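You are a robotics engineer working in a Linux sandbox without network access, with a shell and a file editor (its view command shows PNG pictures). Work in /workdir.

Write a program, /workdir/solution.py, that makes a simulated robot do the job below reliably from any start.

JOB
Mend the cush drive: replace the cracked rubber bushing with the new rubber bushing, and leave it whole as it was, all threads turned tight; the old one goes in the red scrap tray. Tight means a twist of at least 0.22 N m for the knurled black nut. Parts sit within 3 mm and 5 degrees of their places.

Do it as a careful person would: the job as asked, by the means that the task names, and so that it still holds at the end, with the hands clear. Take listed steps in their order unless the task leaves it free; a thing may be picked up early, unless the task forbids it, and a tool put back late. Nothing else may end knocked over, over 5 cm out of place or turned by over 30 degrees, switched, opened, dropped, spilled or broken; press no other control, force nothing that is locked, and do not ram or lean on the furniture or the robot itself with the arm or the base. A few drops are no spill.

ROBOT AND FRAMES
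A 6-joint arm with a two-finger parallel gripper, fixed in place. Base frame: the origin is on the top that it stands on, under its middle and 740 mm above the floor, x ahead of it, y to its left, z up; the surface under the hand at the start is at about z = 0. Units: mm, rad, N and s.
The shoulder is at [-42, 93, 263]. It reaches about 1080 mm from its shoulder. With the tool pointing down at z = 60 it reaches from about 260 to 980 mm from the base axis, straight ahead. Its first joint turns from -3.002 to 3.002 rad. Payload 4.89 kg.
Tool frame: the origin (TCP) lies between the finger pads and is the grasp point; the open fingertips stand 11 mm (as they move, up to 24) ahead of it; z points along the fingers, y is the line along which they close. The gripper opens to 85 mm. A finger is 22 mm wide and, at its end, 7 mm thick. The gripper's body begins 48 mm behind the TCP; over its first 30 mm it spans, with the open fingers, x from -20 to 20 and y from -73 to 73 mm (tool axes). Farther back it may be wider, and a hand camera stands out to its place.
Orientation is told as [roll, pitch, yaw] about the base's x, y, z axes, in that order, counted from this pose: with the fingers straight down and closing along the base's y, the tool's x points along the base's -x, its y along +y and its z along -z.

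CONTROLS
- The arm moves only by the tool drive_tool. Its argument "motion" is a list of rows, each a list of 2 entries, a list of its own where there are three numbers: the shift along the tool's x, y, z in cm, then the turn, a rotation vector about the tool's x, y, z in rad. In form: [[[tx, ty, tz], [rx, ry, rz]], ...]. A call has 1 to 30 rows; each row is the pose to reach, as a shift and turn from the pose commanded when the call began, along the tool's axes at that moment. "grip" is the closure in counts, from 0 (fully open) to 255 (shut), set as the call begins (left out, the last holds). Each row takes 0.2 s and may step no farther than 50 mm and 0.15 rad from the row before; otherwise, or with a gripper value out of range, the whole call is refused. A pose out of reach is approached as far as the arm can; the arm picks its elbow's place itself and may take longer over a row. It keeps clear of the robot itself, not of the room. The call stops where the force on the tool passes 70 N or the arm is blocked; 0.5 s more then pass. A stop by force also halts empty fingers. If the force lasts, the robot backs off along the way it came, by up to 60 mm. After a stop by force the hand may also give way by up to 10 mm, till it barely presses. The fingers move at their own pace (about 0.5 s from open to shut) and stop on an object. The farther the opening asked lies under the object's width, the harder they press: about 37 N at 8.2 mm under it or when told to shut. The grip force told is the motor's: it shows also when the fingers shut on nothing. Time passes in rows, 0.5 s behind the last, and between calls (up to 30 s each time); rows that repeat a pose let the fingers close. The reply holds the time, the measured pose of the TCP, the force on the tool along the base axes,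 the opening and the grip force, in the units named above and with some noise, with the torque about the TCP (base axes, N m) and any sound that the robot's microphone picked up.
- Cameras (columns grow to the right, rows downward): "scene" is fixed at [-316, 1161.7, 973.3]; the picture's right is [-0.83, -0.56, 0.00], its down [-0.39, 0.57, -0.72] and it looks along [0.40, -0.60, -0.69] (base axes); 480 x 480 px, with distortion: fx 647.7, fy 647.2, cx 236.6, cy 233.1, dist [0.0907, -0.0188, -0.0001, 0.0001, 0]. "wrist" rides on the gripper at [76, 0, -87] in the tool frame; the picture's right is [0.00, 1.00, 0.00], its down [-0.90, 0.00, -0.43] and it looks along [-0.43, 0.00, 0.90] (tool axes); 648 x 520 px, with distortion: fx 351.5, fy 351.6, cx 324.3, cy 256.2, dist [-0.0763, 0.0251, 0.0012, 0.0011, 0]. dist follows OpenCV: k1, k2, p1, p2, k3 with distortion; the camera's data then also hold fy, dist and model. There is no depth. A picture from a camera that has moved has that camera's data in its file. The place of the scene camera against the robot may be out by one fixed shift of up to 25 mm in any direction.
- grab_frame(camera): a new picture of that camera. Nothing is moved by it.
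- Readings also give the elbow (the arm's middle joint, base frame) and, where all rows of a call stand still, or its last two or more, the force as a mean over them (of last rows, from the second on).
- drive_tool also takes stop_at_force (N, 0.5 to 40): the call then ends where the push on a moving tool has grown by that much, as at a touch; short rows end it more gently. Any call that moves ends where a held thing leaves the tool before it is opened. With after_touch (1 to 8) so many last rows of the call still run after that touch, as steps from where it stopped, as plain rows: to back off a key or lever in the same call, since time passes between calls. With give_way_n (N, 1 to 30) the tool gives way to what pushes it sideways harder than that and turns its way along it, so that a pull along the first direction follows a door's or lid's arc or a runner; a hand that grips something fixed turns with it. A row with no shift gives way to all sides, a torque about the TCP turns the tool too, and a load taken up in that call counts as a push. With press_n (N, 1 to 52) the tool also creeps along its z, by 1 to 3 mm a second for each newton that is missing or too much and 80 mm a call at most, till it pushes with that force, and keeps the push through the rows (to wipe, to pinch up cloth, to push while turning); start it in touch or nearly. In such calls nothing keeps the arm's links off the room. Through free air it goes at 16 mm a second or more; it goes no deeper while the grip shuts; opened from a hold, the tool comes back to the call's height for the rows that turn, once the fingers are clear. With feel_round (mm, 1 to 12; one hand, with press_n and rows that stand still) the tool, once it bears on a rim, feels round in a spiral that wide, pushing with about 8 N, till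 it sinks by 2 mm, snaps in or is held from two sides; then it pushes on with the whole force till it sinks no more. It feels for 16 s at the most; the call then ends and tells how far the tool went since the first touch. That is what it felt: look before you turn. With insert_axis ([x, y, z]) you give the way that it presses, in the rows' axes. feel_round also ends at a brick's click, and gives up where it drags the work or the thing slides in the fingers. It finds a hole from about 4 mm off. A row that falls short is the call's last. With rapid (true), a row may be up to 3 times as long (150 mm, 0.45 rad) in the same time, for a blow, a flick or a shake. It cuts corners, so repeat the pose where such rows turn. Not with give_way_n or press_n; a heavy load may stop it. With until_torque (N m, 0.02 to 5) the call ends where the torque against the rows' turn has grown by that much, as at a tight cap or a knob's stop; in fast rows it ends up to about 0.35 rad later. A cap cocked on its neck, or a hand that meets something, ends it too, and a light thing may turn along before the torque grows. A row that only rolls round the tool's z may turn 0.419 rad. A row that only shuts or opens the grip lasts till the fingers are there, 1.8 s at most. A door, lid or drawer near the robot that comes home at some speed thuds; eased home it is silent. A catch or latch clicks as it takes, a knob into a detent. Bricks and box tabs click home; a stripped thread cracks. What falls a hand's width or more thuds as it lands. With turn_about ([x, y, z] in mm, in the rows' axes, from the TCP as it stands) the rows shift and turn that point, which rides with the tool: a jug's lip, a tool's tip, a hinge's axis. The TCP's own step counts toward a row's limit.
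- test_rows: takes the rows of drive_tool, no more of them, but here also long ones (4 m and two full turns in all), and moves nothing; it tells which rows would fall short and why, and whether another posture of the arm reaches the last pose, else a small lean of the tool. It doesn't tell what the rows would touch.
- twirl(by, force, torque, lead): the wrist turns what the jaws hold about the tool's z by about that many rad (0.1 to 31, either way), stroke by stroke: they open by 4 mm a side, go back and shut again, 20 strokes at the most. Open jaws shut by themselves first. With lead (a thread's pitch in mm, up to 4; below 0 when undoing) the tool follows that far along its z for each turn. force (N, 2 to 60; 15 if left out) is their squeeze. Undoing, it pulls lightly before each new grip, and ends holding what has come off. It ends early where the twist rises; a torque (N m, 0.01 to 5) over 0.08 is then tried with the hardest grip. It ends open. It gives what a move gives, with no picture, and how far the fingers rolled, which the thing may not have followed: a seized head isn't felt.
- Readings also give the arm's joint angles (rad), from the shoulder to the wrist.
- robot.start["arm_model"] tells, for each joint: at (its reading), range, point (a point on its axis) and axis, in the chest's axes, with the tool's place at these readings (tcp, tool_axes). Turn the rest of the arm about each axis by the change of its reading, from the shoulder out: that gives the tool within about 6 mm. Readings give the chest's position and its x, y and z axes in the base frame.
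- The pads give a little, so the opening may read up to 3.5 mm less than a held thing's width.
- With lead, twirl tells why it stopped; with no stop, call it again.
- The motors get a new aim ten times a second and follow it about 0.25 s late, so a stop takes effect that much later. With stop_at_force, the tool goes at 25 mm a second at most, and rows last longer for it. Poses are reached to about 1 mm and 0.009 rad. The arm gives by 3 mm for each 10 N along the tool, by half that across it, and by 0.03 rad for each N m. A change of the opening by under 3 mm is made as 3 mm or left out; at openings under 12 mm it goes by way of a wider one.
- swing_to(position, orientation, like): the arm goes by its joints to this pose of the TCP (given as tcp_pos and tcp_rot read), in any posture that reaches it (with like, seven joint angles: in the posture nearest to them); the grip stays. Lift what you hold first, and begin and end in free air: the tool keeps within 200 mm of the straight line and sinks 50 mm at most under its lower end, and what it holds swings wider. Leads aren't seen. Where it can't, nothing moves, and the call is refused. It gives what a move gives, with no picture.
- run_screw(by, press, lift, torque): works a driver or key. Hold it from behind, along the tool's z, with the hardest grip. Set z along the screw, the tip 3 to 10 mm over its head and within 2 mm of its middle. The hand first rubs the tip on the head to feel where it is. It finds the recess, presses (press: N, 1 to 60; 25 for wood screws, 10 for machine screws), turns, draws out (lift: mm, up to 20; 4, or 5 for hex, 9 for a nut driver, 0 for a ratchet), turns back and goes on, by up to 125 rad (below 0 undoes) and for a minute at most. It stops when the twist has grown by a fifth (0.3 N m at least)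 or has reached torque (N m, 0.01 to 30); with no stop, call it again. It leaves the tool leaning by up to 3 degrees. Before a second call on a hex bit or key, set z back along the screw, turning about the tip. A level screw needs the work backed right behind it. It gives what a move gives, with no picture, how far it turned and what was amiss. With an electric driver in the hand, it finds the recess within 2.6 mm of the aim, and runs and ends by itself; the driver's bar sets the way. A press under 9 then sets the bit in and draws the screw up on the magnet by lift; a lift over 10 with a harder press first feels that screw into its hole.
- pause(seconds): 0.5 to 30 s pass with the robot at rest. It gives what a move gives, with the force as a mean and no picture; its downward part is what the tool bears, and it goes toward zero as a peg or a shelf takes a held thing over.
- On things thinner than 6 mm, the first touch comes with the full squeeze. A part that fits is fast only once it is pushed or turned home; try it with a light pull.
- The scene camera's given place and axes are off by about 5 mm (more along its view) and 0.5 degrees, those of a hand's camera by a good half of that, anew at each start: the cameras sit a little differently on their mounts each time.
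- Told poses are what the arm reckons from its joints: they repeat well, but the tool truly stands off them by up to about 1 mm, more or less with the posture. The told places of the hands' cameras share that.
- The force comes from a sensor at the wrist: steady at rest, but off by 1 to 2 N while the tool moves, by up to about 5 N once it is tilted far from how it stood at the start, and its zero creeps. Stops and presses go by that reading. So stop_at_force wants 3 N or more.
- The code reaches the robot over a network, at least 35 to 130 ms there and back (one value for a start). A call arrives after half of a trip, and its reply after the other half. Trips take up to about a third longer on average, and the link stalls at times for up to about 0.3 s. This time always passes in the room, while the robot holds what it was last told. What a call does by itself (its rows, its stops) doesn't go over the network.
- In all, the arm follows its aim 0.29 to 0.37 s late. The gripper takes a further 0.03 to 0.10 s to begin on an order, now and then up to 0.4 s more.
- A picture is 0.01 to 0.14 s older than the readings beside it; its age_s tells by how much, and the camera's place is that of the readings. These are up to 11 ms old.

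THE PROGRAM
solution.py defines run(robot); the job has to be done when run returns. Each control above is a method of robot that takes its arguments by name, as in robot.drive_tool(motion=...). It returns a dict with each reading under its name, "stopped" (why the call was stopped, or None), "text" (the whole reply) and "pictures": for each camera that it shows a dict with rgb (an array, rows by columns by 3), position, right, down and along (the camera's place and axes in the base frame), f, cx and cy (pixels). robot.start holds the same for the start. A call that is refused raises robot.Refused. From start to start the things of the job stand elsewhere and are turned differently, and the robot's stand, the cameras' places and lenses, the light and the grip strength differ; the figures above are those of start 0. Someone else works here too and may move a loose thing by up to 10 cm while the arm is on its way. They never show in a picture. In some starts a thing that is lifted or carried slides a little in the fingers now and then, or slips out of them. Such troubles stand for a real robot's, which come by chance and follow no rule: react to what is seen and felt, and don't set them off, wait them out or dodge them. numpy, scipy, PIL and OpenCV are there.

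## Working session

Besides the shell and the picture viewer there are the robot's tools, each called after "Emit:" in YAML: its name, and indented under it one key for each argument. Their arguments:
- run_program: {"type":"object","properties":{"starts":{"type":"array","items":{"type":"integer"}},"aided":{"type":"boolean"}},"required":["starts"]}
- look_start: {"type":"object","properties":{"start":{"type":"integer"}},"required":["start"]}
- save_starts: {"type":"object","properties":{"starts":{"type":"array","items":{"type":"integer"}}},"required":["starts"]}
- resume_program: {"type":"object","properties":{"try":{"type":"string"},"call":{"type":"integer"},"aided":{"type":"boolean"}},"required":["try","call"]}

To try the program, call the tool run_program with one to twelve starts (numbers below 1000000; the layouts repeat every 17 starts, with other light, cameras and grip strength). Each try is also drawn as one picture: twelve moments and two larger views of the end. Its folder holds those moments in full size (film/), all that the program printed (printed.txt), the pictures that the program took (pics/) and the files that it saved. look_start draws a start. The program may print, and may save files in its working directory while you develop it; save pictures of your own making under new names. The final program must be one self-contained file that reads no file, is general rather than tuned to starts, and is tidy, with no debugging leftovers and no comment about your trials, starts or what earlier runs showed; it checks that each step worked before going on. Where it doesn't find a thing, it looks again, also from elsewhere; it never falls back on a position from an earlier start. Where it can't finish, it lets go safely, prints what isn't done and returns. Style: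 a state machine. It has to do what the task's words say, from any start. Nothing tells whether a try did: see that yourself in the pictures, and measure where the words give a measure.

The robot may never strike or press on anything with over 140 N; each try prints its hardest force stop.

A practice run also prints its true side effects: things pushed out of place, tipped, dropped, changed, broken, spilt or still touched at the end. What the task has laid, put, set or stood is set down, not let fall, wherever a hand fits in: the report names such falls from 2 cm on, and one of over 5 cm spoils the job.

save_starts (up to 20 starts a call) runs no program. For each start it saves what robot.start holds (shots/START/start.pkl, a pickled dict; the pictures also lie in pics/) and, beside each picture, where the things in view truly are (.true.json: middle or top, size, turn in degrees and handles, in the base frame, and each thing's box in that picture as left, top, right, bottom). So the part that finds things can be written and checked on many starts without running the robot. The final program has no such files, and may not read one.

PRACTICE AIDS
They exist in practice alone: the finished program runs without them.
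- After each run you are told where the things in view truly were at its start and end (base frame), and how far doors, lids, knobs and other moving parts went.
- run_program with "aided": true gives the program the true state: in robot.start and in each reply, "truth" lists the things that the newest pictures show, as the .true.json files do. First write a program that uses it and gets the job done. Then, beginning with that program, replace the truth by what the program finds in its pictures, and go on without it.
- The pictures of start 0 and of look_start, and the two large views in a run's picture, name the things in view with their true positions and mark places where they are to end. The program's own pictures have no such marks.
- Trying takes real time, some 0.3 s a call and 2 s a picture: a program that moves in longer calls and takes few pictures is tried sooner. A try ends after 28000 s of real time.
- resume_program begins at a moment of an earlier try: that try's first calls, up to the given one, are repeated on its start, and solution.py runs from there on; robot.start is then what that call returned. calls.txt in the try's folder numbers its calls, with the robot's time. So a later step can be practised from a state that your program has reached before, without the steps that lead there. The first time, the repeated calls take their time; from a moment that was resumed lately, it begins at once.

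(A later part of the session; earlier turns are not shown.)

View /workdir/view/leaf.png

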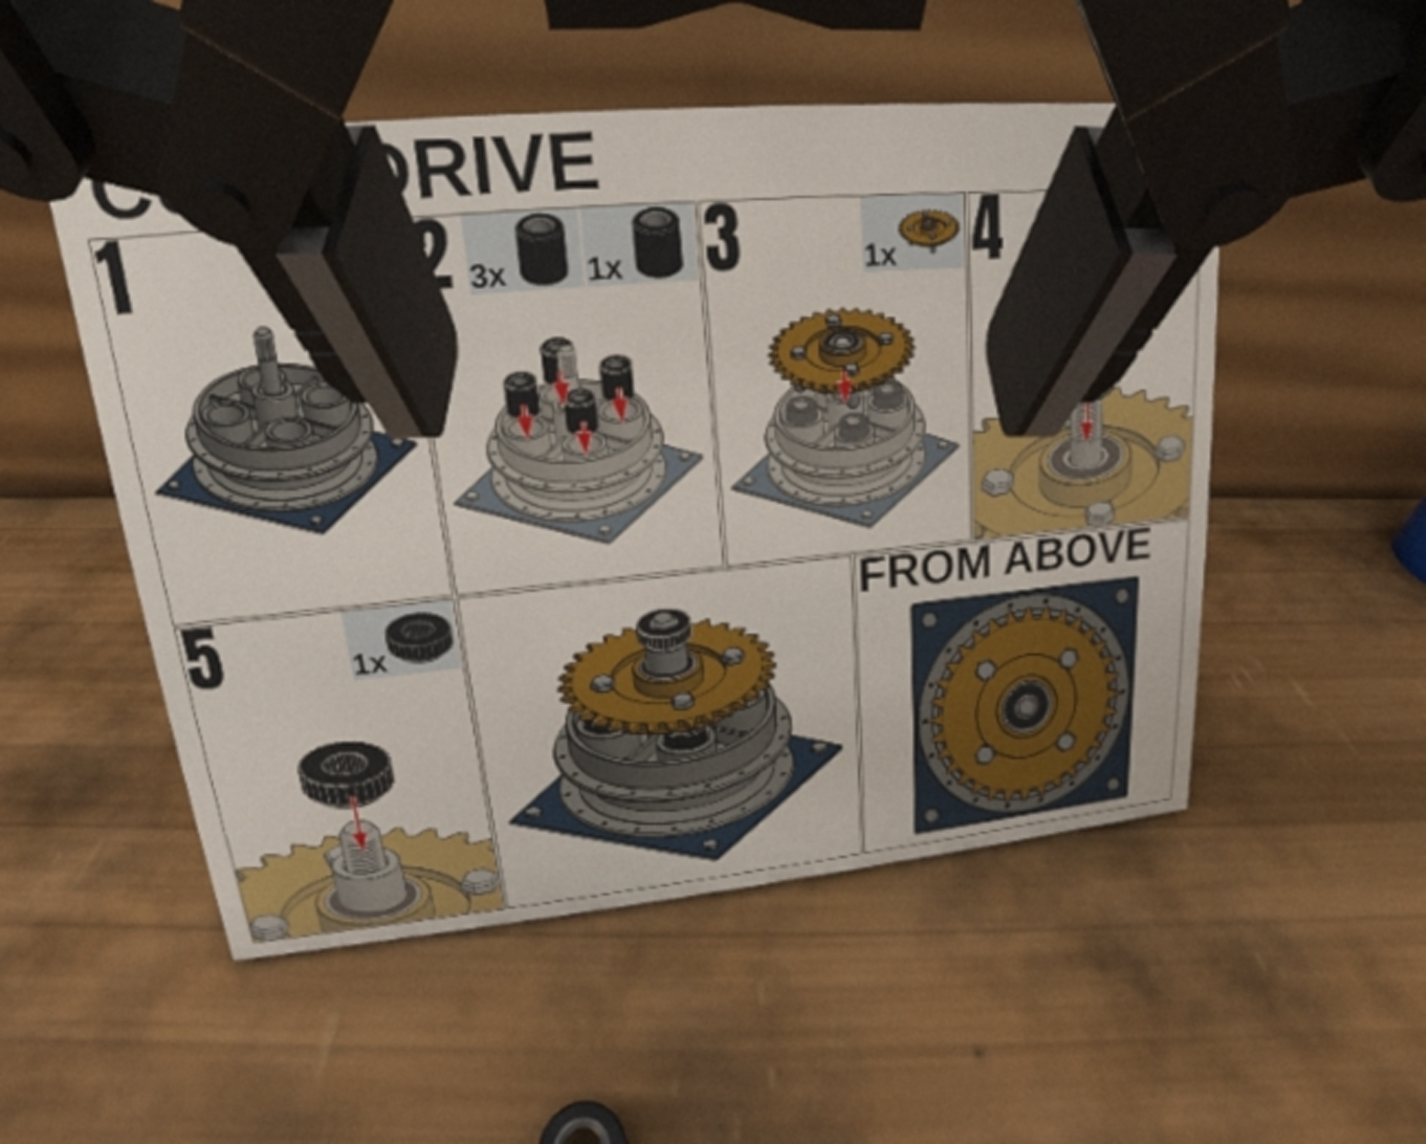

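View /workdir/view/m.png

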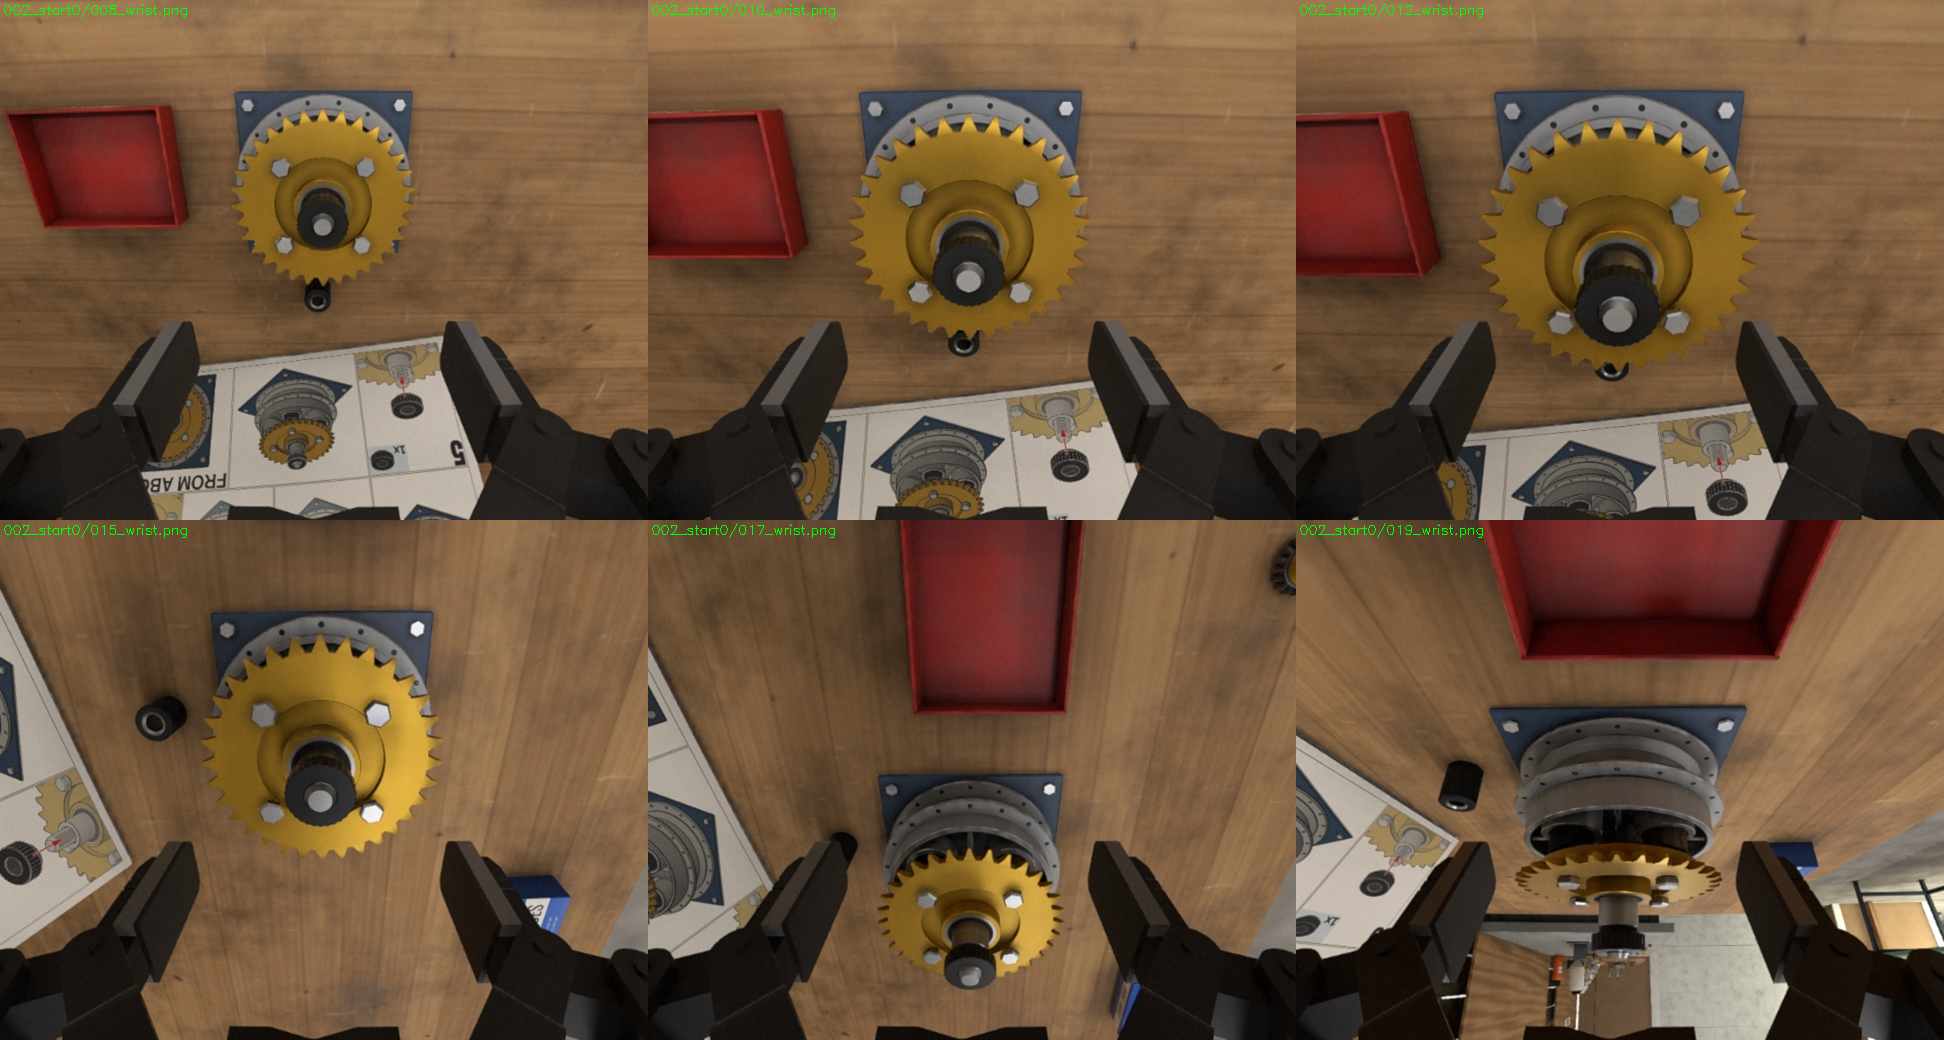

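```bash
cd /workdir; cat > explib.py <<'E'
import numpy as np
from scipy.spatial.transform import Rotation as Ro
np.set_printoptions(precision=1,suppress=True)
R0=np.diag([-1.,1,-1])
def rot(rpy): return Ro.from_euler('xyz',rpy).as_matrix()@R0
def yaw(a): return rot([0,0,a])
def cnt(w): return int(round(np.clip((85-w)/85*228,0,255)))
def short(r):
    return ' | '.join(l for l in r['text'].split('\n') if not l.startswith(('chest','elbow','joint')))
class Arm:
    def __init__(s,robot):
        s.r=robot; s.last=robot.start; s.sync()
    def sync(s):
        s.p=np.array(s.last['tcp_pos']); s.R=rot(s.last['tcp_rot'])
    def go(s,p=None,R=None,step=45,hold=0,**kw):
        p=s.p if p is None else np.array(p,float)
        R=s.R if R is None else R
        d=s.R.T@(p-s.p); w=Ro.from_matrix(s.R.T@R).as_rotvec()
        n=int(max(1,np.ceil(np.linalg.norm(d)/step),np.ceil(np.linalg.norm(w)/0.14)))
        rows=[[(d*k/n/10).tolist(),(w*k/n).tolist()] for k in range(1,n+1)]
        rows+=[rows[-1]]*hold
        s.last=s.r.drive_tool(motion=rows,**kw)
        s.p,s.R=p,R
        print('go',p,kw,'->',s.last['stopped'],short(s.last))
        if s.last['stopped']: s.p=np.array(s.last['tcp_pos'])
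        return s.last
    def z(s,z,**kw): return s.go([s.p[0],s.p[1],z],**kw)
    def call(s,name,**kw):
        s.last=getattr(s.r,name)(**kw)
        print(name,kw,'->',s.last['stopped'],short(s.last), [k for k in s.last if k not in ('text','pictures','clock','tcp_pos','tcp_rot','contact_force','torque','width','finger_force','joint angles','elbow','chest position','chest axes','truth','stopped')])
        return s.last
    def pic(s,cam='wrist',names=('nut','collar','carrier','bushing')):
        r=s.r.grab_frame(camera=cam)
        for t in r.get('truth',[]):
            if any(n in t['name'] for n in names): print('    ',t['name'],t['centre'],t['yaw'],t['tilt'])
        return r
E
cat > exp.py <<'E'
def run(robot):
    a=Arm(robot)
    c=np.array([155,600,0.])
    a.go(c+[0,0,300],yaw(0))
    for g in (30,60,90,120,150,180,210,225,255,100):
        a.go(grip=g)
    a.z(170)
    a.z(139,step=10,hold=2)
    a.pic()
    a.go(grip=255,hold=2)
    a.pic()
    a.call('twirl',by=-6.28,lead=-2,force=30,torque=1.0)
    a.pic(names=['nut'])
    a.call('twirl',by=-6.28,lead=-2,force=30,torque=1.0)
    a.pic(names=['nut'])
E
cat explib.py exp.py > solution.py
```

```text
(no output)
```

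Emit:
run_program:
  starts: [0]
  aided: true

```text
start 0: the program ran to its end; ended at 80 s after 20 calls; force stops 0; side effects: none; picture: runs/003_start0/film.png
truly, at the start (base frame, mm): new rubber bushing middle [278.0, 594.0, 16.0], turned -83.0 degrees; black rubber bushing middle [125.0, 630.0, 61.0], turned -90.0 degrees; gold sprocket carrier middle [155.0, 600.0, 78.0], turned -90.0 degrees; axle collar middle [155.0, 600.0, 108.0], turned -90.0 degrees; knurled black nut middle [155.0, 600.0, 124.0], turned -90.0 degrees; red scrap tray inside top [140.0, 390.0, 4.0], turned -90.0 degrees; leaflet middle [474.0, 552.0, 133.0], turned -81.0 degrees; red scrap tray middle [140.0, 390.0, 15.0], turned -90.0 degrees
truly, at the end (base frame, mm): new rubber bushing middle [278.0, 594.0, 16.0], turned -83.0 degrees; black rubber bushing middle [125.0, 630.0, 61.0], turned -90.0 degrees; gold sprocket carrier middle [155.0, 600.0, 78.0], turned -90.0 degrees; axle collar middle [155.0, 600.0, 108.0], turned -90.0 degrees; knurled black nut middle [155.0, 600.0, 127.0], turned -91.0 degrees; red scrap tray inside top [140.0, 390.0, 4.0], turned -90.0 degrees; red scrap tray middle [140.0, 390.0, 15.0], turned -90.0 degrees; leaflet middle [474.0, 552.0, 133.0], turned -81.0 degrees; blue brake shoes box middle [-55.0, 820.0, 16.0], turned -88.0 degrees; small yellow marked gear middle [-75.0, 360.0, 9.0], turned -96.0 degrees
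lock: 12.1 | tcp_pos: [154.7, 599.7, 299.5] | tcp_rot: [0.0, 0.0, -0.002] | contact_force: [0.3, -0.3, -0.4] | mean force: [0.52, -0.08, -0.43] | torque: [0.05, 0.04, 0.0] | width: 0.0 | finger_force: 27.8
go [155. 600. 300.] {'grip': 100} -> None clock: 13.4 | tcp_pos: [154.7, 599.7, 299.4] | tcp_rot: [0.0, 0.0, -0.002] | contact_force: [0.5, 0.1, -0.3] | mean force: [0.5, -0.05, -0.46] | torque: [-0.01, 0.07, 0.0] | width: 52.1 | finger_force: 0.0
go [155. 600. 170.] {} -> None clock: 14.8 | tcp_pos: [154.7, 599.0, 169.6] | tcp_rot: [0.0, 0.0, -0.002] | contact_force: [-0.1, 0.1, 0.3] | torque: [-0.02, -0.01, 0.0] | width: 52.1 | finger_force: 0.0
go [155. 600. 139.] {} -> None clock: 16.7 | tcp_pos: [154.1, 599.5, 138.4] | tcp_rot: [0.0, 0.0, -0.002] | contact_force: [-0.3, 0.1, -0.2] | mean force: [-0.05, 0.27, -0.22] | torque: [-0.02, -0.04, 0.01] | width: 52.1 | finger_force: 0.1
     new rubber bushing [278.0, 594.0, 16.0] -83.0 0
     black rubber bushing [125.0, 630.0, 61.0] -90.0 0
     gold sprocket carrier [155.0, 600.0, 78.0] -90.0 0
     axle collar [155.0, 600.0, 108.0] -90.0 0
     knurled black nut [155.0, 600.0, 124.0] -90.0 0
go [155. 600. 139.] {'grip': 255} -> None clock: 18.6 | tcp_pos: [154.1, 600.0, 138.8] | tcp_rot: [0.002, 0.0, -0.002] | contact_force: [0.1, 1.5, 1.4] | mean force: [0.1, 1.28, 0.46] | torque: [-0.33, 0.04, -0.01] | width: 34.0 | finger_force: 37.0
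     new rubber bushing [278.0, 594.0, 16.0] -83.0 0
     black rubber bushing [125.0, 630.0, 61.0] -90.0 0
     gold sprocket carrier [155.0, 600.0, 78.0] -90.0 0
     axle collar [155.0, 600.0, 108.0] -90.0 0
     knurled black nut [155.0, 600.0, 124.0] -90.0 0
twirl {'by': -6.28, 'lead': -2, 'force': 30, 'torque': 1.0} -> None clock: 44.9 | tcp_pos: [154.5, 600.3, 141.0] | tcp_rot: [0.01, 0.0, 3.134] | contact_force: [0.4, 0.0, -0.5] | mean force: [0.48, 0.06, -0.5] | torque: [0.01, 0.05, -0.01] | width: 50.8 | finger_force: 0.1 | fingers rolled: -6.283 | strokes: 3 ['mean force', 'fingers rolled', 'strokes']
     knurled black nut [155.0, 600.0, 126.0] -90.0 0
twirl {'by': -6.28, 'lead': -2, 'force': 30, 'torque': 1.0} -> None clock: 80.0 | tcp_pos: [155.5, 600.3, 142.6] | tcp_rot: [0.003, 0.002, 3.121] | contact_force: [-0.1, 0.1, -0.4] | mean force: [-0.05, -0.02, -0.41] | torque: [0.0, -0.02, 0.0] | width: 50.8 | finger_force: 0.2 | fingers rolled: -6.283 | strokes: 3 ['mean force', 'fingers rolled', 'strokes']
     knurled black nut [155.0, 600.0, 127.0] -91.0 0
```

```bash
cd /workdir; D=$(ls -d runs/* | tail -1); echo $D; cat $D/printed.txt; cat $D/calls.txt | tail -8
```

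```text
runs/003_start0
go [155. 600. 300.] {} -> None clock: 1.9 | tcp_pos: [154.4, 599.8, 299.5] | tcp_rot: [0.0, 0.0, -0.002] | contact_force: [0.5, -0.1, -0.5] | torque: [0.03, 0.07, 0.01] | width: 85.3 | finger_force: 0.0
go [155. 600. 300.] {'grip': 30} -> None clock: 3.0 | tcp_pos: [154.7, 599.7, 299.5] | tcp_rot: [0.0, 0.0, -0.002] | contact_force: [0.4, -0.1, -0.3] | mean force: [0.5, -0.03, -0.41] | torque: [0.03, 0.06, 0.0] | width: 75.2 | finger_force: 0.0
go [155. 600. 300.] {'grip': 60} -> None clock: 4.2 | tcp_pos: [154.7, 599.7, 299.5] | tcp_rot: [0.0, 0.0, -0.002] | contact_force: [0.6, 0.1, -0.5] | mean force: [0.48, -0.05, -0.4] | torque: [0.0, 0.09, -0.01] | width: 65.1 | finger_force: 0.0
go [155. 600. 300.] {'grip': 90} -> None clock: 5.3 | tcp_pos: [154.7, 599.7, 299.5] | tcp_rot: [0.0, 0.0, -0.002] | contact_force: [0.4, -0.1, -0.3] | mean force: [0.49, -0.03, -0.39] | torque: [0.04, 0.06, 0.0] | width: 55.2 | finger_force: 0.0
go [155. 600. 300.] {'grip': 120} -> None clock: 6.5 | tcp_pos: [154.7, 599.7, 299.5] | tcp_rot: [0.0, 0.0, -0.002] | contact_force: [0.5, 0.0, -0.5] | mean force: [0.49, -0.05, -0.4] | torque: [0.02, 0.06, 0.0] | width: 45.1 | finger_force: 0.1
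go [155. 600. 300.] {'grip': 150} -> None clock: 7.7 | tcp_pos: [154.7, 599.7, 299.5] | tcp_rot: [0.0, 0.0, -0.002] | contact_force: [0.3, -0.2, -0.4] | mean force: [0.48, -0.06, -0.41] | torque: [0.04, 0.04, 0.0] | width: 35.3 | finger_force: 0.1
go [155. 600. 300.] {'grip': 180} -> None clock: 8.8 | tcp_pos: [154.7, 599.7, 299.5] | tcp_rot: [0.0, 0.0, -0.002] | contact_force: [0.5, 0.0, -0.3] | mean force: [0.5, -0.08, -0.42] | torque: [0.03, 0.07, 0.0] | width: 25.2 | finger_force: 0.0
go [155. 600. 300.] {'grip': 210} -> None clock: 9.8 | tcp_pos: [154.7, 599.7, 299.5] | tcp_rot: [0.0, 0.0, -0.002] | contact_force: [0.6, -0.1, -0.4] | mean force: [0.52, -0.07, -0.42] | torque: [0.02, 0.08, 0.0] | width: 15.1 | finger_force: 0.1
go [155. 600. 300.] {'grip': 225} -> None clock: 10.9 | tcp_pos: [154.7, 599.7, 299.5] | tcp_rot: [0.0, 0.0, -0.002] | contact_force: [0.5, 0.0, -0.5] | mean force: [0.52, -0.07, -0.44] | torque: [0.0, 0.07, 0.01] | width: 10.5 | finger_force: 0.2
go [155. 600. 300.] {'grip': 255} -> None clock: 12.1 | tcp_pos: [154.7, 599.7, 299.5] | tcp_rot: [0.0, 0.0, -0.002] | contact_force: [0.3, -0.3, -0.4] | mean force: [0.52, -0.08, -0.43] | torque: [0.05, 0.04, 0.0] | width: 0.0 | finger_force: 27.8
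go [155. 600. 300.] {'grip': 100} -> None clock: 13.4 | tcp_pos: [154.7, 599.7, 299.4] | tcp_rot: [0.0, 0.0, -0.002] | contact_force: [0.5, 0.1, -0.3] | mean force: [0.5, -0.05, -0.46] | torque: [-0.01, 0.07, 0.0] | width: 52.1 | finger_force: 0.0
go [155. 600. 170.] {} -> None clock: 14.8 | tcp_pos: [154.7, 599.0, 169.6] | tcp_rot: [0.0, 0.0, -0.002] | contact_force: [-0.1, 0.1, 0.3] | torque: [-0.02, -0.01, 0.0] | width: 52.1 | finger_force: 0.0
go [155. 600. 139.] {} -> None clock: 16.7 | tcp_pos: [154.1, 599.5, 138.4] | tcp_rot: [0.0, 0.0, -0.002] | contact_force: [-0.3, 0.1, -0.2] | mean force: [-0.05, 0.27, -0.22] | torque: [-0.02, -0.04, 0.01] | width: 52.1 | finger_force: 0.1
     new rubber bushing [278.0, 594.0, 16.0] -83.0 0
     black rubber bushing [125.0, 630.0, 61.0] -90.0 0
     gold sprocket carrier [155.0, 600.0, 78.0] -90.0 0
     axle collar [155.0, 600.0, 108.0] -90.0 0
     knurled black nut [155.0, 600.0, 124.0] -90.0 0
go [155. 600. 139.] {'grip': 255} -> None clock: 18.6 | tcp_pos: [154.1, 600.0, 138.8] | tcp_rot: [0.002, 0.0, -0.002] | contact_force: [0.1, 1.5, 1.4] | mean force: [0.1, 1.28, 0.46] | torque: [-0.33, 0.04, -0.01] | width: 34.0 | finger_force: 37.0
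     new rubber bushing [278.0, 594.0, 16.0] -83.0 0
     black rubber bushing [125.0, 630.0, 61.0] -90.0 0
     gold sprocket carrier [155.0, 600.0, 78.0] -90.0 0
     axle collar [155.0, 600.0, 108.0] -90.0 0
     knurled black nut [155.0, 600.0, 124.0] -90.0 0
twirl {'by': -6.28, 'lead': -2, 'force': 30, 'torque': 1.0} -> None clock: 44.9 | tcp_pos: [154.5, 600.3, 141.0] | tcp_rot: [0.01, 0.0, 3.134] | contact_force: [0.4, 0.0, -0.5] | mean force: [0.48, 0.06, -0.5] | torque: [0.01, 0.05, -0.01] | width: 50.8 | finger_force: 0.1 | fingers rolled: -6.283 | strokes: 3 ['mean force', 'fingers rolled', 'strokes']
     knurled black nut [155.0, 600.0, 126.0] -90.0 0
twirl {'by': -6.28, 'lead': -2, 'force': 30, 'torque': 1.0} -> None clock: 80.0 | tcp_pos: [155.5, 600.3, 142.6] | tcp_rot: [0.003, 0.002, 3.121] | contact_force: [-0.1, 0.1, -0.4] | mean force: [-0.05, -0.02, -0.41] | torque: [0.0, -0.02, 0.0] | width: 50.8 | finger_force: 0.2 | fingers rolled: -6.283 | strokes: 3 ['mean force', 'fingers rolled', 'strokes']
     knurled black nut [155.0, 600.0, 127.0] -91.0 0
13 16.7 s drive_tool
14 16.8 s grab_frame
15 18.6 s drive_tool
16 18.7 s grab_frame
17 44.9 s twirl
18 45.0 s grab_frame
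19 80.0 s twirl
20 80.1 s grab_frame
```

```bash
cd /workdir; cat > exp.py <<'E'
def run(robot):
    a=Arm(robot)
    for i in range(9):
        r=a.call('twirl',by=-6.28,lead=-1.5,force=30,torque=1.0)
        print(r['text'])
        a.pic(names=['nut'])
        if r['width']<37: break
    a.sync()
    a.z(a.p[2]+10,step=3,hold=2)
    a.pic(names=['nut'])
E
cat explib.py exp.py > solution.py
```

```text
(no output)
```

Emit:
resume_program:
  try: "runs/003_start0"
  call: 19
  aided: true

```text
start 0: the program ran to its end; ended at 241 s after 12 calls; force stops 0; side effects: cd nut is still touched; picture: runs/004_start0/film.png
truly, at the start (base frame, mm): new rubber bushing middle [278.0, 594.0, 16.0], turned -83.0 degrees; black rubber bushing middle [125.0, 630.0, 61.0], turned -90.0 degrees; gold sprocket carrier middle [155.0, 600.0, 78.0], turned -90.0 degrees; axle collar middle [155.0, 600.0, 108.0], turned -90.0 degrees; knurled black nut middle [155.0, 600.0, 124.0], turned -90.0 degrees; red scrap tray inside top [140.0, 390.0, 4.0], turned -90.0 degrees; leaflet middle [474.0, 552.0, 133.0], turned -81.0 degrees; red scrap tray middle [140.0, 390.0, 15.0], turned -90.0 degrees
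truly, at the end (base frame, mm): new rubber bushing middle [278.0, 594.0, 16.0], turned -83.0 degrees; black rubber bushing middle [125.0, 630.0, 61.0], turned -90.0 degrees; gold sprocket carrier middle [155.0, 600.0, 78.0], turned -90.0 degrees; axle collar middle [155.0, 600.0, 108.0], turned -90.0 degrees; knurled black nut middle [155.0, 600.0, 149.0], turned 127.0 degrees; red scrap tray inside top [140.0, 390.0, 4.0], turned -90.0 degrees; red scrap tray middle [140.0, 390.0, 15.0], turned -90.0 degrees; leaflet middle [474.0, 552.0, 133.0], turned -81.0 degrees; blue brake shoes box middle [-55.0, 820.0, 16.0], turned -88.0 degrees; small yellow marked gear middle [-75.0, 360.0, 9.0], turned -96.0 degrees
54.9, 600.0, 147.9]
tcp_rot: [-0.005, 0.004, 3.12]
contact_force: [0.4, -0.1, -0.3]
mean force: [0.39, -0.11, -0.36]
torque: [0.02, 0.05, 0.01]
width: 50.8
finger_force: 0.0
joint angles: [1.192, 0.468, 0.0, 1.803, 2.278, 1.573, -1.929]
elbow: [124.1, 181.0, 642.0]
chest position: [-0.0, 0.2, 263.1]
chest axes: [[1.0, 0.0, 0.0], [0.0, 1.0, 0.0], [0.0, 0.0, 1.0]]
fingers rolled: -6.283
strokes: 3
     knurled black nut [155.0, 600.0, 131.0] -92.0 0
twirl {'by': -6.28, 'lead': -1.5, 'force': 30, 'torque': 1.0} -> None clock: 220.1 | tcp_pos: [154.9, 600.0, 150.1] | tcp_rot: [-0.009, -0.002, 3.121] | contact_force: [0.0, 0.3, -0.8] | mean force: [0.01, 0.31, -0.82] | torque: [-0.02, 0.0, 0.0] | width: 50.8 | finger_force: 0.1 | fingers rolled: -6.283 | strokes: 3 ['mean force', 'fingers rolled', 'strokes']
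clock: 220.1
tcp_pos: [154.9, 600.0, 150.1]
tcp_rot: [-0.009, -0.002, 3.121]
contact_force: [0.0, 0.3, -0.8]
mean force: [0.01, 0.31, -0.82]
torque: [-0.02, 0.0, 0.0]
width: 50.8
finger_force: 0.1
joint angles: [1.19, 0.464, 0.0, 1.805, 2.276, 1.566, -1.93]
elbow: [124.1, 179.1, 643.1]
chest position: [-0.0, 0.2, 263.1]
chest axes: [[1.0, 0.0, 0.0], [0.0, 1.0, 0.0], [0.0, 0.0, 1.0]]
fingers rolled: -6.283
strokes: 3
     knurled black nut [155.0, 600.0, 133.0] -92.0 0
twirl {'by': -6.28, 'lead': -1.5, 'force': 30, 'torque': 1.0} -> it has come off its thread and is still held clock: 238.4 | tcp_pos: [156.1, 600.3, 155.5] | tcp_rot: [-0.014, 0.002, -2.468] | contact_force: [0.5, 0.1, -1.4] | torque: [0.01, 0.06, 0.0] | width: 34.0 | finger_force: 37.3 | fingers rolled: -3.84 | strokes: 2 | stopped: it has come off its thread and is still held ['fingers rolled', 'strokes']
clock: 238.4
tcp_pos: [156.1, 600.3, 155.5]
tcp_rot: [-0.014, 0.002, -2.468]
contact_force: [0.5, 0.1, -1.4]
torque: [0.01, 0.06, 0.0]
width: 34.0
finger_force: 37.3
joint angles: [1.185, 0.454, 0.0, 1.801, 2.264, 1.56, -2.63]
elbow: [124.0, 176.0, 645.0]
chest position: [-0.0, 0.2, 263.1]
chest axes: [[1.0, 0.0, 0.0], [0.0, 1.0, 0.0], [0.0, 0.0, 1.0]]
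fingers rolled: -3.84
strokes: 2
stopped: it has come off its thread and is still held
     knurled black nut [155.0, 600.0, 139.0] 127.0 1
go [156.1 600.3 165.5] {} -> None clock: 240.5 | tcp_pos: [156.2, 600.4, 165.8] | tcp_rot: [-0.014, 0.002, -2.468] | contact_force: [-0.1, -0.4, -1.6] | mean force: [-0.05, -0.34, -1.57] | torque: [0.08, -0.02, -0.01] | width: 34.0 | finger_force: 36.4
     knurled black nut [155.0, 600.0, 149.0] 127.0 1
```

```bash
cd /workdir; D=$(ls -d runs/* | tail -1); echo $D; grep -E "^(twirl|go|   |joints)" $D/printed.txt; cat $D/calls.txt | tail -8
```

```text
runs/004_start0
twirl {'by': -6.28, 'lead': -1.5, 'force': 30, 'torque': 1.0} -> None clock: 114.4 | tcp_pos: [155.0, 600.2, 144.6] | tcp_rot: [-0.002, 0.007, 3.119] | contact_force: [0.4, 0.3, -0.7] | mean force: [0.42, 0.24, -0.43] | torque: [-0.04, 0.05, -0.02] | width: 50.8 | finger_force: 0.0 | fingers rolled: -6.283 | strokes: 3 ['mean force', 'fingers rolled', 'strokes']
     knurled black nut [155.0, 600.0, 128.0] -92.0 0
twirl {'by': -6.28, 'lead': -1.5, 'force': 30, 'torque': 1.0} -> None clock: 149.6 | tcp_pos: [155.0, 599.9, 146.1] | tcp_rot: [-0.009, 0.003, 3.117] | contact_force: [0.6, -0.3, -0.4] | mean force: [0.62, -0.19, -0.41] | torque: [0.06, 0.09, -0.02] | width: 50.8 | finger_force: 0.0 | fingers rolled: -6.283 | strokes: 3 ['mean force', 'fingers rolled', 'strokes']
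     knurled black nut [155.0, 600.0, 130.0] -92.0 0
twirl {'by': -6.28, 'lead': -1.5, 'force': 30, 'torque': 1.0} -> None clock: 184.8 | tcp_pos: [154.9, 600.0, 147.9] | tcp_rot: [-0.005, 0.004, 3.12] | contact_force: [0.4, -0.1, -0.3] | mean force: [0.39, -0.11, -0.36] | torque: [0.02, 0.05, 0.01] | width: 50.8 | finger_force: 0.0 | fingers rolled: -6.283 | strokes: 3 ['mean force', 'fingers rolled', 'strokes']
     knurled black nut [155.0, 600.0, 131.0] -92.0 0
twirl {'by': -6.28, 'lead': -1.5, 'force': 30, 'torque': 1.0} -> None clock: 220.1 | tcp_pos: [154.9, 600.0, 150.1] | tcp_rot: [-0.009, -0.002, 3.121] | contact_force: [0.0, 0.3, -0.8] | mean force: [0.01, 0.31, -0.82] | torque: [-0.02, 0.0, 0.0] | width: 50.8 | finger_force: 0.1 | fingers rolled: -6.283 | strokes: 3 ['mean force', 'fingers rolled', 'strokes']
     knurled black nut [155.0, 600.0, 133.0] -92.0 0
twirl {'by': -6.28, 'lead': -1.5, 'force': 30, 'torque': 1.0} -> it has come off its thread and is still held clock: 238.4 | tcp_pos: [156.1, 600.3, 155.5] | tcp_rot: [-0.014, 0.002, -2.468] | contact_force: [0.5, 0.1, -1.4] | torque: [0.01, 0.06, 0.0] | width: 34.0 | finger_force: 37.3 | fingers rolled: -3.84 | strokes: 2 | stopped: it has come off its thread and is still held ['fingers rolled', 'strokes']
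     knurled black nut [155.0, 600.0, 139.0] 127.0 1
go [156.1 600.3 165.5] {} -> None clock: 240.5 | tcp_pos: [156.2, 600.4, 165.8] | tcp_rot: [-0.014, 0.002, -2.468] | contact_force: [-0.1, -0.4, -1.6] | mean force: [-0.05, -0.34, -1.57] | torque: [0.08, -0.02, -0.01] | width: 34.0 | finger_force: 36.4
     knurled black nut [155.0, 600.0, 149.0] 127.0 1
24 184.8 s twirl
25 184.9 s grab_frame
26 220.1 s twirl
27 220.2 s grab_frame
28 238.4 s twirl
29 238.5 s grab_frame
30 240.5 s drive_tool
31 240.6 s grab_frame
```

```bash
cd /workdir; sed -i 's|^def cnt(w).*|def cnt(w): return int(round(np.clip((85.2-w)*3,0,255)))|' explib.py
cat >> explib.py <<'E'
    def roll(s,ang,dz=0,grip=None,step=0.41,hold=0,**kw):
        n=int(np.ceil(abs(ang)/step))
        rows=[[[0,0,0],[0,0,0]]] if grip is not None else []
        rows+=[[[0,0,-dz*k/n/10],[0,0,ang*k/n]] for k in range(1,n+1)]
        rows+=[rows[-1]]*hold
        if grip is not None: kw['grip']=grip
        s.last=s.r.drive_tool(motion=rows,**kw)
        s.p=s.p+[0,0,dz]; s.R=s.R@Ro.from_rotvec([0,0,ang]).as_matrix()
        print('roll',round(ang,2),dz,kw,'->',s.last['stopped'],short(s.last),s.last['joint angles'][-1])
        return s.last
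    def q7(s): return s.last['joint angles'][-1]
E
cat > exp.py <<'E'
def run(robot):
    a=Arm(robot)
    c=np.array([155,600,0.])
    a.go(c+[0,0,300],yaw(0),grip=cnt(48))
    a.z(170)
    a.roll(2.8-a.q7())
    a.z(139,step=10,hold=2)
    a.go(grip=255,hold=2)
    a.roll(-0.3,step=0.05,hold=2)
    a.roll(-5.3,dz=1.4,hold=2)
    for i in range(10):
        a.roll(5.6,grip=cnt(46))
        try:
            a.roll(-5.6,dz=1.34,grip=255,hold=2)
        except robot.Refused as e:
            print('refused',e); a.roll(-5.6,grip=255); a.z(a.p[2]+1.34,hold=2)
        if i>=4:
            f0=a.last['mean force'][2]
            a.z(a.p[2]+1.5,hold=2)
            if a.last['mean force'][2]>f0-2 and a.last['mean force'][2]>-3: break
            a.z(a.p[2]-1.5)
    a.pic(names=['nut'])
    a.z(a.p[2]+30,step=10,hold=2)
    a.pic(names=['nut'])
E
cat explib.py exp.py > solution.py
```

```text
(no output)
```

Emit:
run_program:
  starts: [0]
  aided: true

```text
start 0: the program ran to its end; ended at 70 s after 25 calls; force stops 0; side effects: cd nut is still touched; picture: runs/005_start0/film.png
truly, at the start (base frame, mm): new rubber bushing middle [278.0, 594.0, 16.0], turned -83.0 degrees; black rubber bushing middle [125.0, 630.0, 61.0], turned -90.0 degrees; gold sprocket carrier middle [155.0, 600.0, 78.0], turned -90.0 degrees; axle collar middle [155.0, 600.0, 108.0], turned -90.0 degrees; knurled black nut middle [155.0, 600.0, 124.0], turned -90.0 degrees; red scrap tray inside top [140.0, 390.0, 4.0], turned -90.0 degrees; leaflet middle [474.0, 552.0, 133.0], turned -81.0 degrees; red scrap tray middle [140.0, 390.0, 15.0], turned -90.0 degrees
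truly, at the end (base frame, mm): new rubber bushing middle [278.0, 594.0, 16.0], turned -83.0 degrees; black rubber bushing middle [125.0, 630.0, 61.0], turned -90.0 degrees; gold sprocket carrier middle [155.0, 600.0, 78.0], turned -90.0 degrees; axle collar middle [155.0, 600.0, 108.0], turned -90.0 degrees; knurled black nut middle [155.0, 600.0, 165.0], turned -8.0 degrees; red scrap tray inside top [140.0, 390.0, 4.0], turned -90.0 degrees; red scrap tray middle [140.0, 390.0, 15.0], turned -90.0 degrees; leaflet middle [474.0, 552.0, 133.0], turned -81.0 degrees; blue brake shoes box middle [-55.0, 820.0, 16.0], turned -88.0 degrees; small yellow marked gear middle [-75.0, 360.0, 9.0], turned -96.0 degrees
.01] | width: 34.0 | finger_force: 37.0 -2.8
roll 5.6 0 {'grip': 118} -> None clock: 43.3 | tcp_pos: [154.9, 599.9, 143.9] | tcp_rot: [-0.004, 0.0, -1.608] | contact_force: [0.4, 0.4, -0.5] | torque: [-0.05, 0.04, -0.02] | width: 45.6 | finger_force: 0.1 2.798
roll -5.6 1.34 {'grip': 255} -> None clock: 47.6 | tcp_pos: [155.2, 599.9, 145.4] | tcp_rot: [-0.004, 0.0, -2.292] | contact_force: [0.1, -0.3, -0.3] | mean force: [1.12, 0.01, -0.1] | torque: [0.06, -0.04, -0.03] | width: 33.2 | finger_force: 36.8 -2.801
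roll 5.6 0 {'grip': 118} -> None clock: 51.6 | tcp_pos: [155.1, 600.0, 145.1] | tcp_rot: [-0.001, -0.003, -1.606] | contact_force: [0.6, -0.1, -0.5] | torque: [0.0, 0.09, -0.01] | width: 46.0 | finger_force: 0.1 2.796
roll -5.6 1.34 {'grip': 255} -> None clock: 55.9 | tcp_pos: [155.0, 599.9, 146.7] | tcp_rot: [-0.002, 0.0, -2.286] | contact_force: [3.0, 1.9, -0.3] | mean force: [2.85, 1.71, -0.42] | torque: [-0.03, 0.03, -0.04] | width: 33.2 | finger_force: 36.4 -2.806
go [155.  600.  148.6] {} -> None clock: 57.3 | tcp_pos: [155.0, 599.8, 146.7] | tcp_rot: [-0.004, 0.0, -2.286] | contact_force: [3.1, 2.5, -2.9] | mean force: [3.09, 2.46, -2.85] | torque: [0.05, 0.07, -0.05] | width: 33.2 | finger_force: 36.6
go [155.  600.  147.1] {} -> None clock: 58.2 | tcp_pos: [155.0, 599.8, 146.7] | tcp_rot: [-0.004, 0.0, -2.286] | contact_force: [2.7, 1.8, -0.6] | torque: [0.04, 0.06, -0.04] | width: 33.2 | finger_force: 36.9
roll 5.6 0 {'grip': 118} -> None clock: 62.6 | tcp_pos: [154.5, 599.6, 146.2] | tcp_rot: [-0.005, 0.0, -1.604] | contact_force: [0.5, 0.0, -0.7] | torque: [0.01, 0.06, 0.0] | width: 46.0 | finger_force: 0.0 2.794
roll -5.6 1.34 {'grip': 255} -> None clock: 66.9 | tcp_pos: [154.5, 599.8, 147.9] | tcp_rot: [0.0, 0.0, -2.287] | contact_force: [1.0, 0.3, -0.2] | mean force: [0.78, 0.36, -0.23] | torque: [-0.04, 0.06, 0.0] | width: 33.6 | finger_force: 36.6 -2.805
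go [155.  600.  149.9] {} -> None clock: 68.3 | tcp_pos: [154.4, 599.8, 149.4] | tcp_rot: [0.0, 0.0, -2.288] | contact_force: [0.3, 0.1, -1.1] | mean force: [0.39, 0.11, -1.08] | torque: [-0.01, 0.04, -0.01] | width: 33.6 | finger_force: 36.5
     knurled black nut [155.0, 600.0, 135.0] -8.0 0
go [155.  600.  179.9] {} -> None clock: 70.1 | tcp_pos: [154.6, 599.6, 179.3] | tcp_rot: [0.0, 0.0, -2.288] | contact_force: [0.1, 0.4, -1.6] | mean force: [0.03, 0.11, -1.4] | torque: [-0.06, 0.01, -0.03] | width: 33.6 | finger_force: 36.5
     knurled black nut [155.0, 600.0, 165.0] -8.0 0
```

```bash
cd /workdir; D=$(ls -d runs/* | tail -1); echo $D; cat $D/printed.txt | cut -c1-330; cat $D/calls.txt | tail -4
```

```text
runs/005_start0
go [155. 600. 300.] {'grip': 112} -> None clock: 1.9 | tcp_pos: [154.4, 599.8, 299.5] | tcp_rot: [0.0, 0.0, -0.002] | contact_force: [0.5, 0.0, -0.4] | torque: [0.02, 0.06, 0.01] | width: 48.3 | finger_force: 0.0
go [155. 600. 170.] {} -> None clock: 3.2 | tcp_pos: [154.3, 600.0, 170.0] | tcp_rot: [0.0, 0.0, -0.002] | contact_force: [0.2, 0.3, -0.2] | torque: [-0.04, 0.03, 0.0] | width: 48.3 | finger_force: 0.0
roll 1.61 0 {} -> None clock: 4.8 | tcp_pos: [154.6, 600.0, 170.0] | tcp_rot: [-0.002, -0.002, -1.607] | contact_force: [-0.5, 0.1, 0.3] | torque: [-0.01, -0.07, 0.01] | width: 48.3 | finger_force: 0.0 2.8
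go [155. 600. 139.] {} -> None clock: 6.7 | tcp_pos: [154.6, 599.9, 138.7] | tcp_rot: [-0.002, -0.002, -1.604] | contact_force: [-0.1, 0.2, 0.0] | mean force: [0.01, 0.18, 0.01] | torque: [-0.02, -0.01, 0.01] | width: 48.3 | finger_force: 0.0
go [155. 600. 139.] {'grip': 255} -> None clock: 8.3 | tcp_pos: [155.2, 599.8, 139.0] | tcp_rot: [0.0, -0.002, -1.606] | contact_force: [3.4, -0.2, 0.2] | mean force: [2.03, -0.12, 0.6] | torque: [0.09, -0.12, -0.09] | width: 34.0 | finger_force: 36.4
roll -0.3 0 {} -> None clock: 10.6 | tcp_pos: [155.3, 599.8, 139.1] | tcp_rot: [0.0, 0.0, -1.311] | contact_force: [3.0, 2.4, 0.1] | mean force: [3.36, 2.43, -0.02] | torque: [-0.04, -0.03, -0.04] | width: 34.0 | finger_force: 36.3 2.501
roll -5.3 1.4 {} -> None clock: 14.4 | tcp_pos: [155.0, 600.0, 140.4] | tcp_rot: [0.0, -0.001, -2.286] | contact_force: [0.6, -0.5, 0.1] | mean force: [0.74, -0.6, 0.05] | torque: [0.0, 0.0, 0.0] | width: 34.0 | finger_force: 36.8 -2.805
roll 5.6 0 {'grip': 118} -> None clock: 18.3 | tcp_pos: [154.9, 600.0, 140.2] | tcp_rot: [-0.003, -0.003, -1.611] | contact_force: [-0.2, -0.1, -0.5] | torque: [0.02, -0.04, -0.02] | width: 45.6 | finger_force: 0.0 2.801
roll -5.6 1.34 {'grip': 255} -> None clock: 22.7 | tcp_pos: [155.4, 600.3, 141.7] | tcp_rot: [-0.002, 0.0, -2.287] | contact_force: [2.7, 2.2, -1.1] | mean force: [2.7, 2.55, -0.95] | torque: [0.01, -0.05, -0.05] | width: 33.2 | finger_force: 37.4 -2.806
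roll 5.6 0 {'grip': 118} -> None clock: 26.6 | tcp_pos: [154.6, 599.9, 141.4] | tcp_rot: [-0.005, -0.002, -1.609] | contact_force: [-0.1, 0.0, -0.2] | torque: [0.01, -0.02, 0.01] | width: 46.0 | finger_force: 0.1 2.8
roll -5.6 1.34 {'grip': 255} -> None clock: 31.0 | tcp_pos: [155.2, 599.8, 143.1] | tcp_rot: [-0.002, -0.002, -2.29] | contact_force: [0.9, 0.1, 0.2] | mean force: [0.92, -0.09, 0.31] | torque: [-0.05, 0.06, -0.01] | width: 33.2 | finger_force: 37.2 -2.803
roll 5.6 0 {'grip': 118} -> None clock: 35.0 | tcp_pos: [154.9, 599.7, 142.7] | tcp_rot: [0.0, -0.004, -1.606] | contact_force: [0.0, -0.2, -0.8] | torque: [0.02, 0.01, -0.02] | width: 46.4 | finger_force: 0.1 2.798
roll -5.6 1.34 {'grip': 255} -> None clock: 39.3 | tcp_pos: [155.0, 599.8, 144.4] | tcp_rot: [0.002, -0.003, -2.292] | contact_force: [1.2, -1.0, -0.1] | mean force: [1.11, -0.76, 0.11] | torque: [-0.02, 0.05, -0.01] | width: 34.0 | finger_force: 37.0 -2.8
roll 5.6 0 {'grip': 118} -> None clock: 43.3 | tcp_pos: [154.9, 599.9, 143.9] | tcp_rot: [-0.004, 0.0, -1.608] | contact_force: [0.4, 0.4, -0.5] | torque: [-0.05, 0.04, -0.02] | width: 45.6 | finger_force: 0.1 2.798
roll -5.6 1.34 {'grip': 255} -> None clock: 47.6 | tcp_pos: [155.2, 599.9, 145.4] | tcp_rot: [-0.004, 0.0, -2.292] | contact_force: [0.1, -0.3, -0.3] | mean force: [1.12, 0.01, -0.1] | torque: [0.06, -0.04, -0.03] | width: 33.2 | finger_force: 36.8 -2.801
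roll 5.6 0 {'grip': 118} -> None clock: 51.6 | tcp_pos: [155.1, 600.0, 145.1] | tcp_rot: [-0.001, -0.003, -1.606] | contact_force: [0.6, -0.1, -0.5] | torque: [0.0, 0.09, -0.01] | width: 46.0 | finger_force: 0.1 2.796
roll -5.6 1.34 {'grip': 255} -> None clock: 55.9 | tcp_pos: [155.0, 599.9, 146.7] | tcp_rot: [-0.002, 0.0, -2.286] | contact_force: [3.0, 1.9, -0.3] | mean force: [2.85, 1.71, -0.42] | torque: [-0.03, 0.03, -0.04] | width: 33.2 | finger_force: 36.4 -2.806
go [155.  600.  148.6] {} -> None clock: 57.3 | tcp_pos: [155.0, 599.8, 146.7] | tcp_rot: [-0.004, 0.0, -2.286] | contact_force: [3.1, 2.5, -2.9] | mean force: [3.09, 2.46, -2.85] | torque: [0.05, 0.07, -0.05] | width: 33.2 | finger_force: 36.6
go [155.  600.  147.1] {} -> None clock: 58.2 | tcp_pos: [155.0, 599.8, 146.7] | tcp_rot: [-0.004, 0.0, -2.286] | contact_force: [2.7, 1.8, -0.6] | torque: [0.04, 0.06, -0.04] | width: 33.2 | finger_force: 36.9
roll 5.6 0 {'grip': 118} -> None clock: 62.6 | tcp_pos: [154.5, 599.6, 146.2] | tcp_rot: [-0.005, 0.0, -1.604] | contact_force: [0.5, 0.0, -0.7] | torque: [0.01, 0.06, 0.0] | width: 46.0 | finger_force: 0.0 2.794
roll -5.6 1.34 {'grip': 255} -> None clock: 66.9 | tcp_pos: [154.5, 599.8, 147.9] | tcp_rot: [0.0, 0.0, -2.287] | contact_force: [1.0, 0.3, -0.2] | mean force: [0.78, 0.36, -0.23] | torque: [-0.04, 0.06, 0.0] | width: 33.6 | finger_force: 36.6 -2.805
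go [155.  600.  149.9] {} -> None clock: 68.3 | tcp_pos: [154.4, 599.8, 149.4] | tcp_rot: [0.0, 0.0, -2.288] | contact_force: [0.3, 0.1, -1.1] | mean force: [0.39, 0.11, -1.08] | torque: [-0.01, 0.04, -0.01] | width: 33.6 | finger_force: 36.5
     knurled black nut [155.0, 600.0, 135.0] -8.0 0
go [155.  600.  179.9] {} -> None clock: 70.1 | tcp_pos: [154.6, 599.6, 179.3] | tcp_rot: [0.0, 0.0, -2.288] | contact_force: [0.1, 0.4, -1.6] | mean force: [0.03, 0.11, -1.4] | torque: [-0.06, 0.01, -0.03] | width: 33.6 | finger_force: 36.5
     knurled black nut [155.0, 600.0, 165.0] -8.0 0
22 68.3 s drive_tool
23 68.4 s grab_frame
24 70.1 s drive_tool
25 70.2 s grab_frame
```

```bash
cd /workdir; cat > exp.py <<'E'
def run(robot):
    a=Arm(robot)
    c=np.array([155,600,0.])
    a.go(c+[0,0,200],yaw(-1.57))
    a.go(c+[0,0,200],yaw(0))
    a.pic(names=['nut'])
    a.go([25,490,200],yaw(0))
    a.z(40)
    a.z(15,step=5,stop_at_force=4)
    a.pic(names=['nut'])
    a.go(grip=cnt(50))
    a.z(70); a.pic(names=['nut'])
    a.z(200)
    a.go(c+[0,0,200],grip=cnt(42))
    a.z(165); a.pic(names=['nut'])
    a.z(126,step=10)
    a.go(grip=255,hold=1); a.pic(names=['collar'])
    a.z(136,step=2,hold=1,stop_at_force=15)
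    a.z(190,step=10,hold=1); a.pic(names=['collar'])
    a.go([25,710,190]); a.z(45)
    a.z(15,step=5,stop_at_force=4)
    a.go(grip=cnt(42))
    a.z(70); a.pic(names=['collar'])
    a.z(200)
    a.go(c+[0,0,200],grip=cnt(56))
    a.z(165); a.pic(names=['nut'])
    a.z(125,step=10)
    a.z(95,step=3,stop_at_force=4); a.pic(names=['carrier'])
    a.z(a.p[2]+2)
    a.go(grip=255,hold=2); a.pic(names=['carrier'])
    a.z(a.p[2]+5,step=1,hold=2,stop_at_force=30); a.pic(names=['carrier','bush'])
E
cat explib.py exp.py > solution.py
```

```text
(no output)
```

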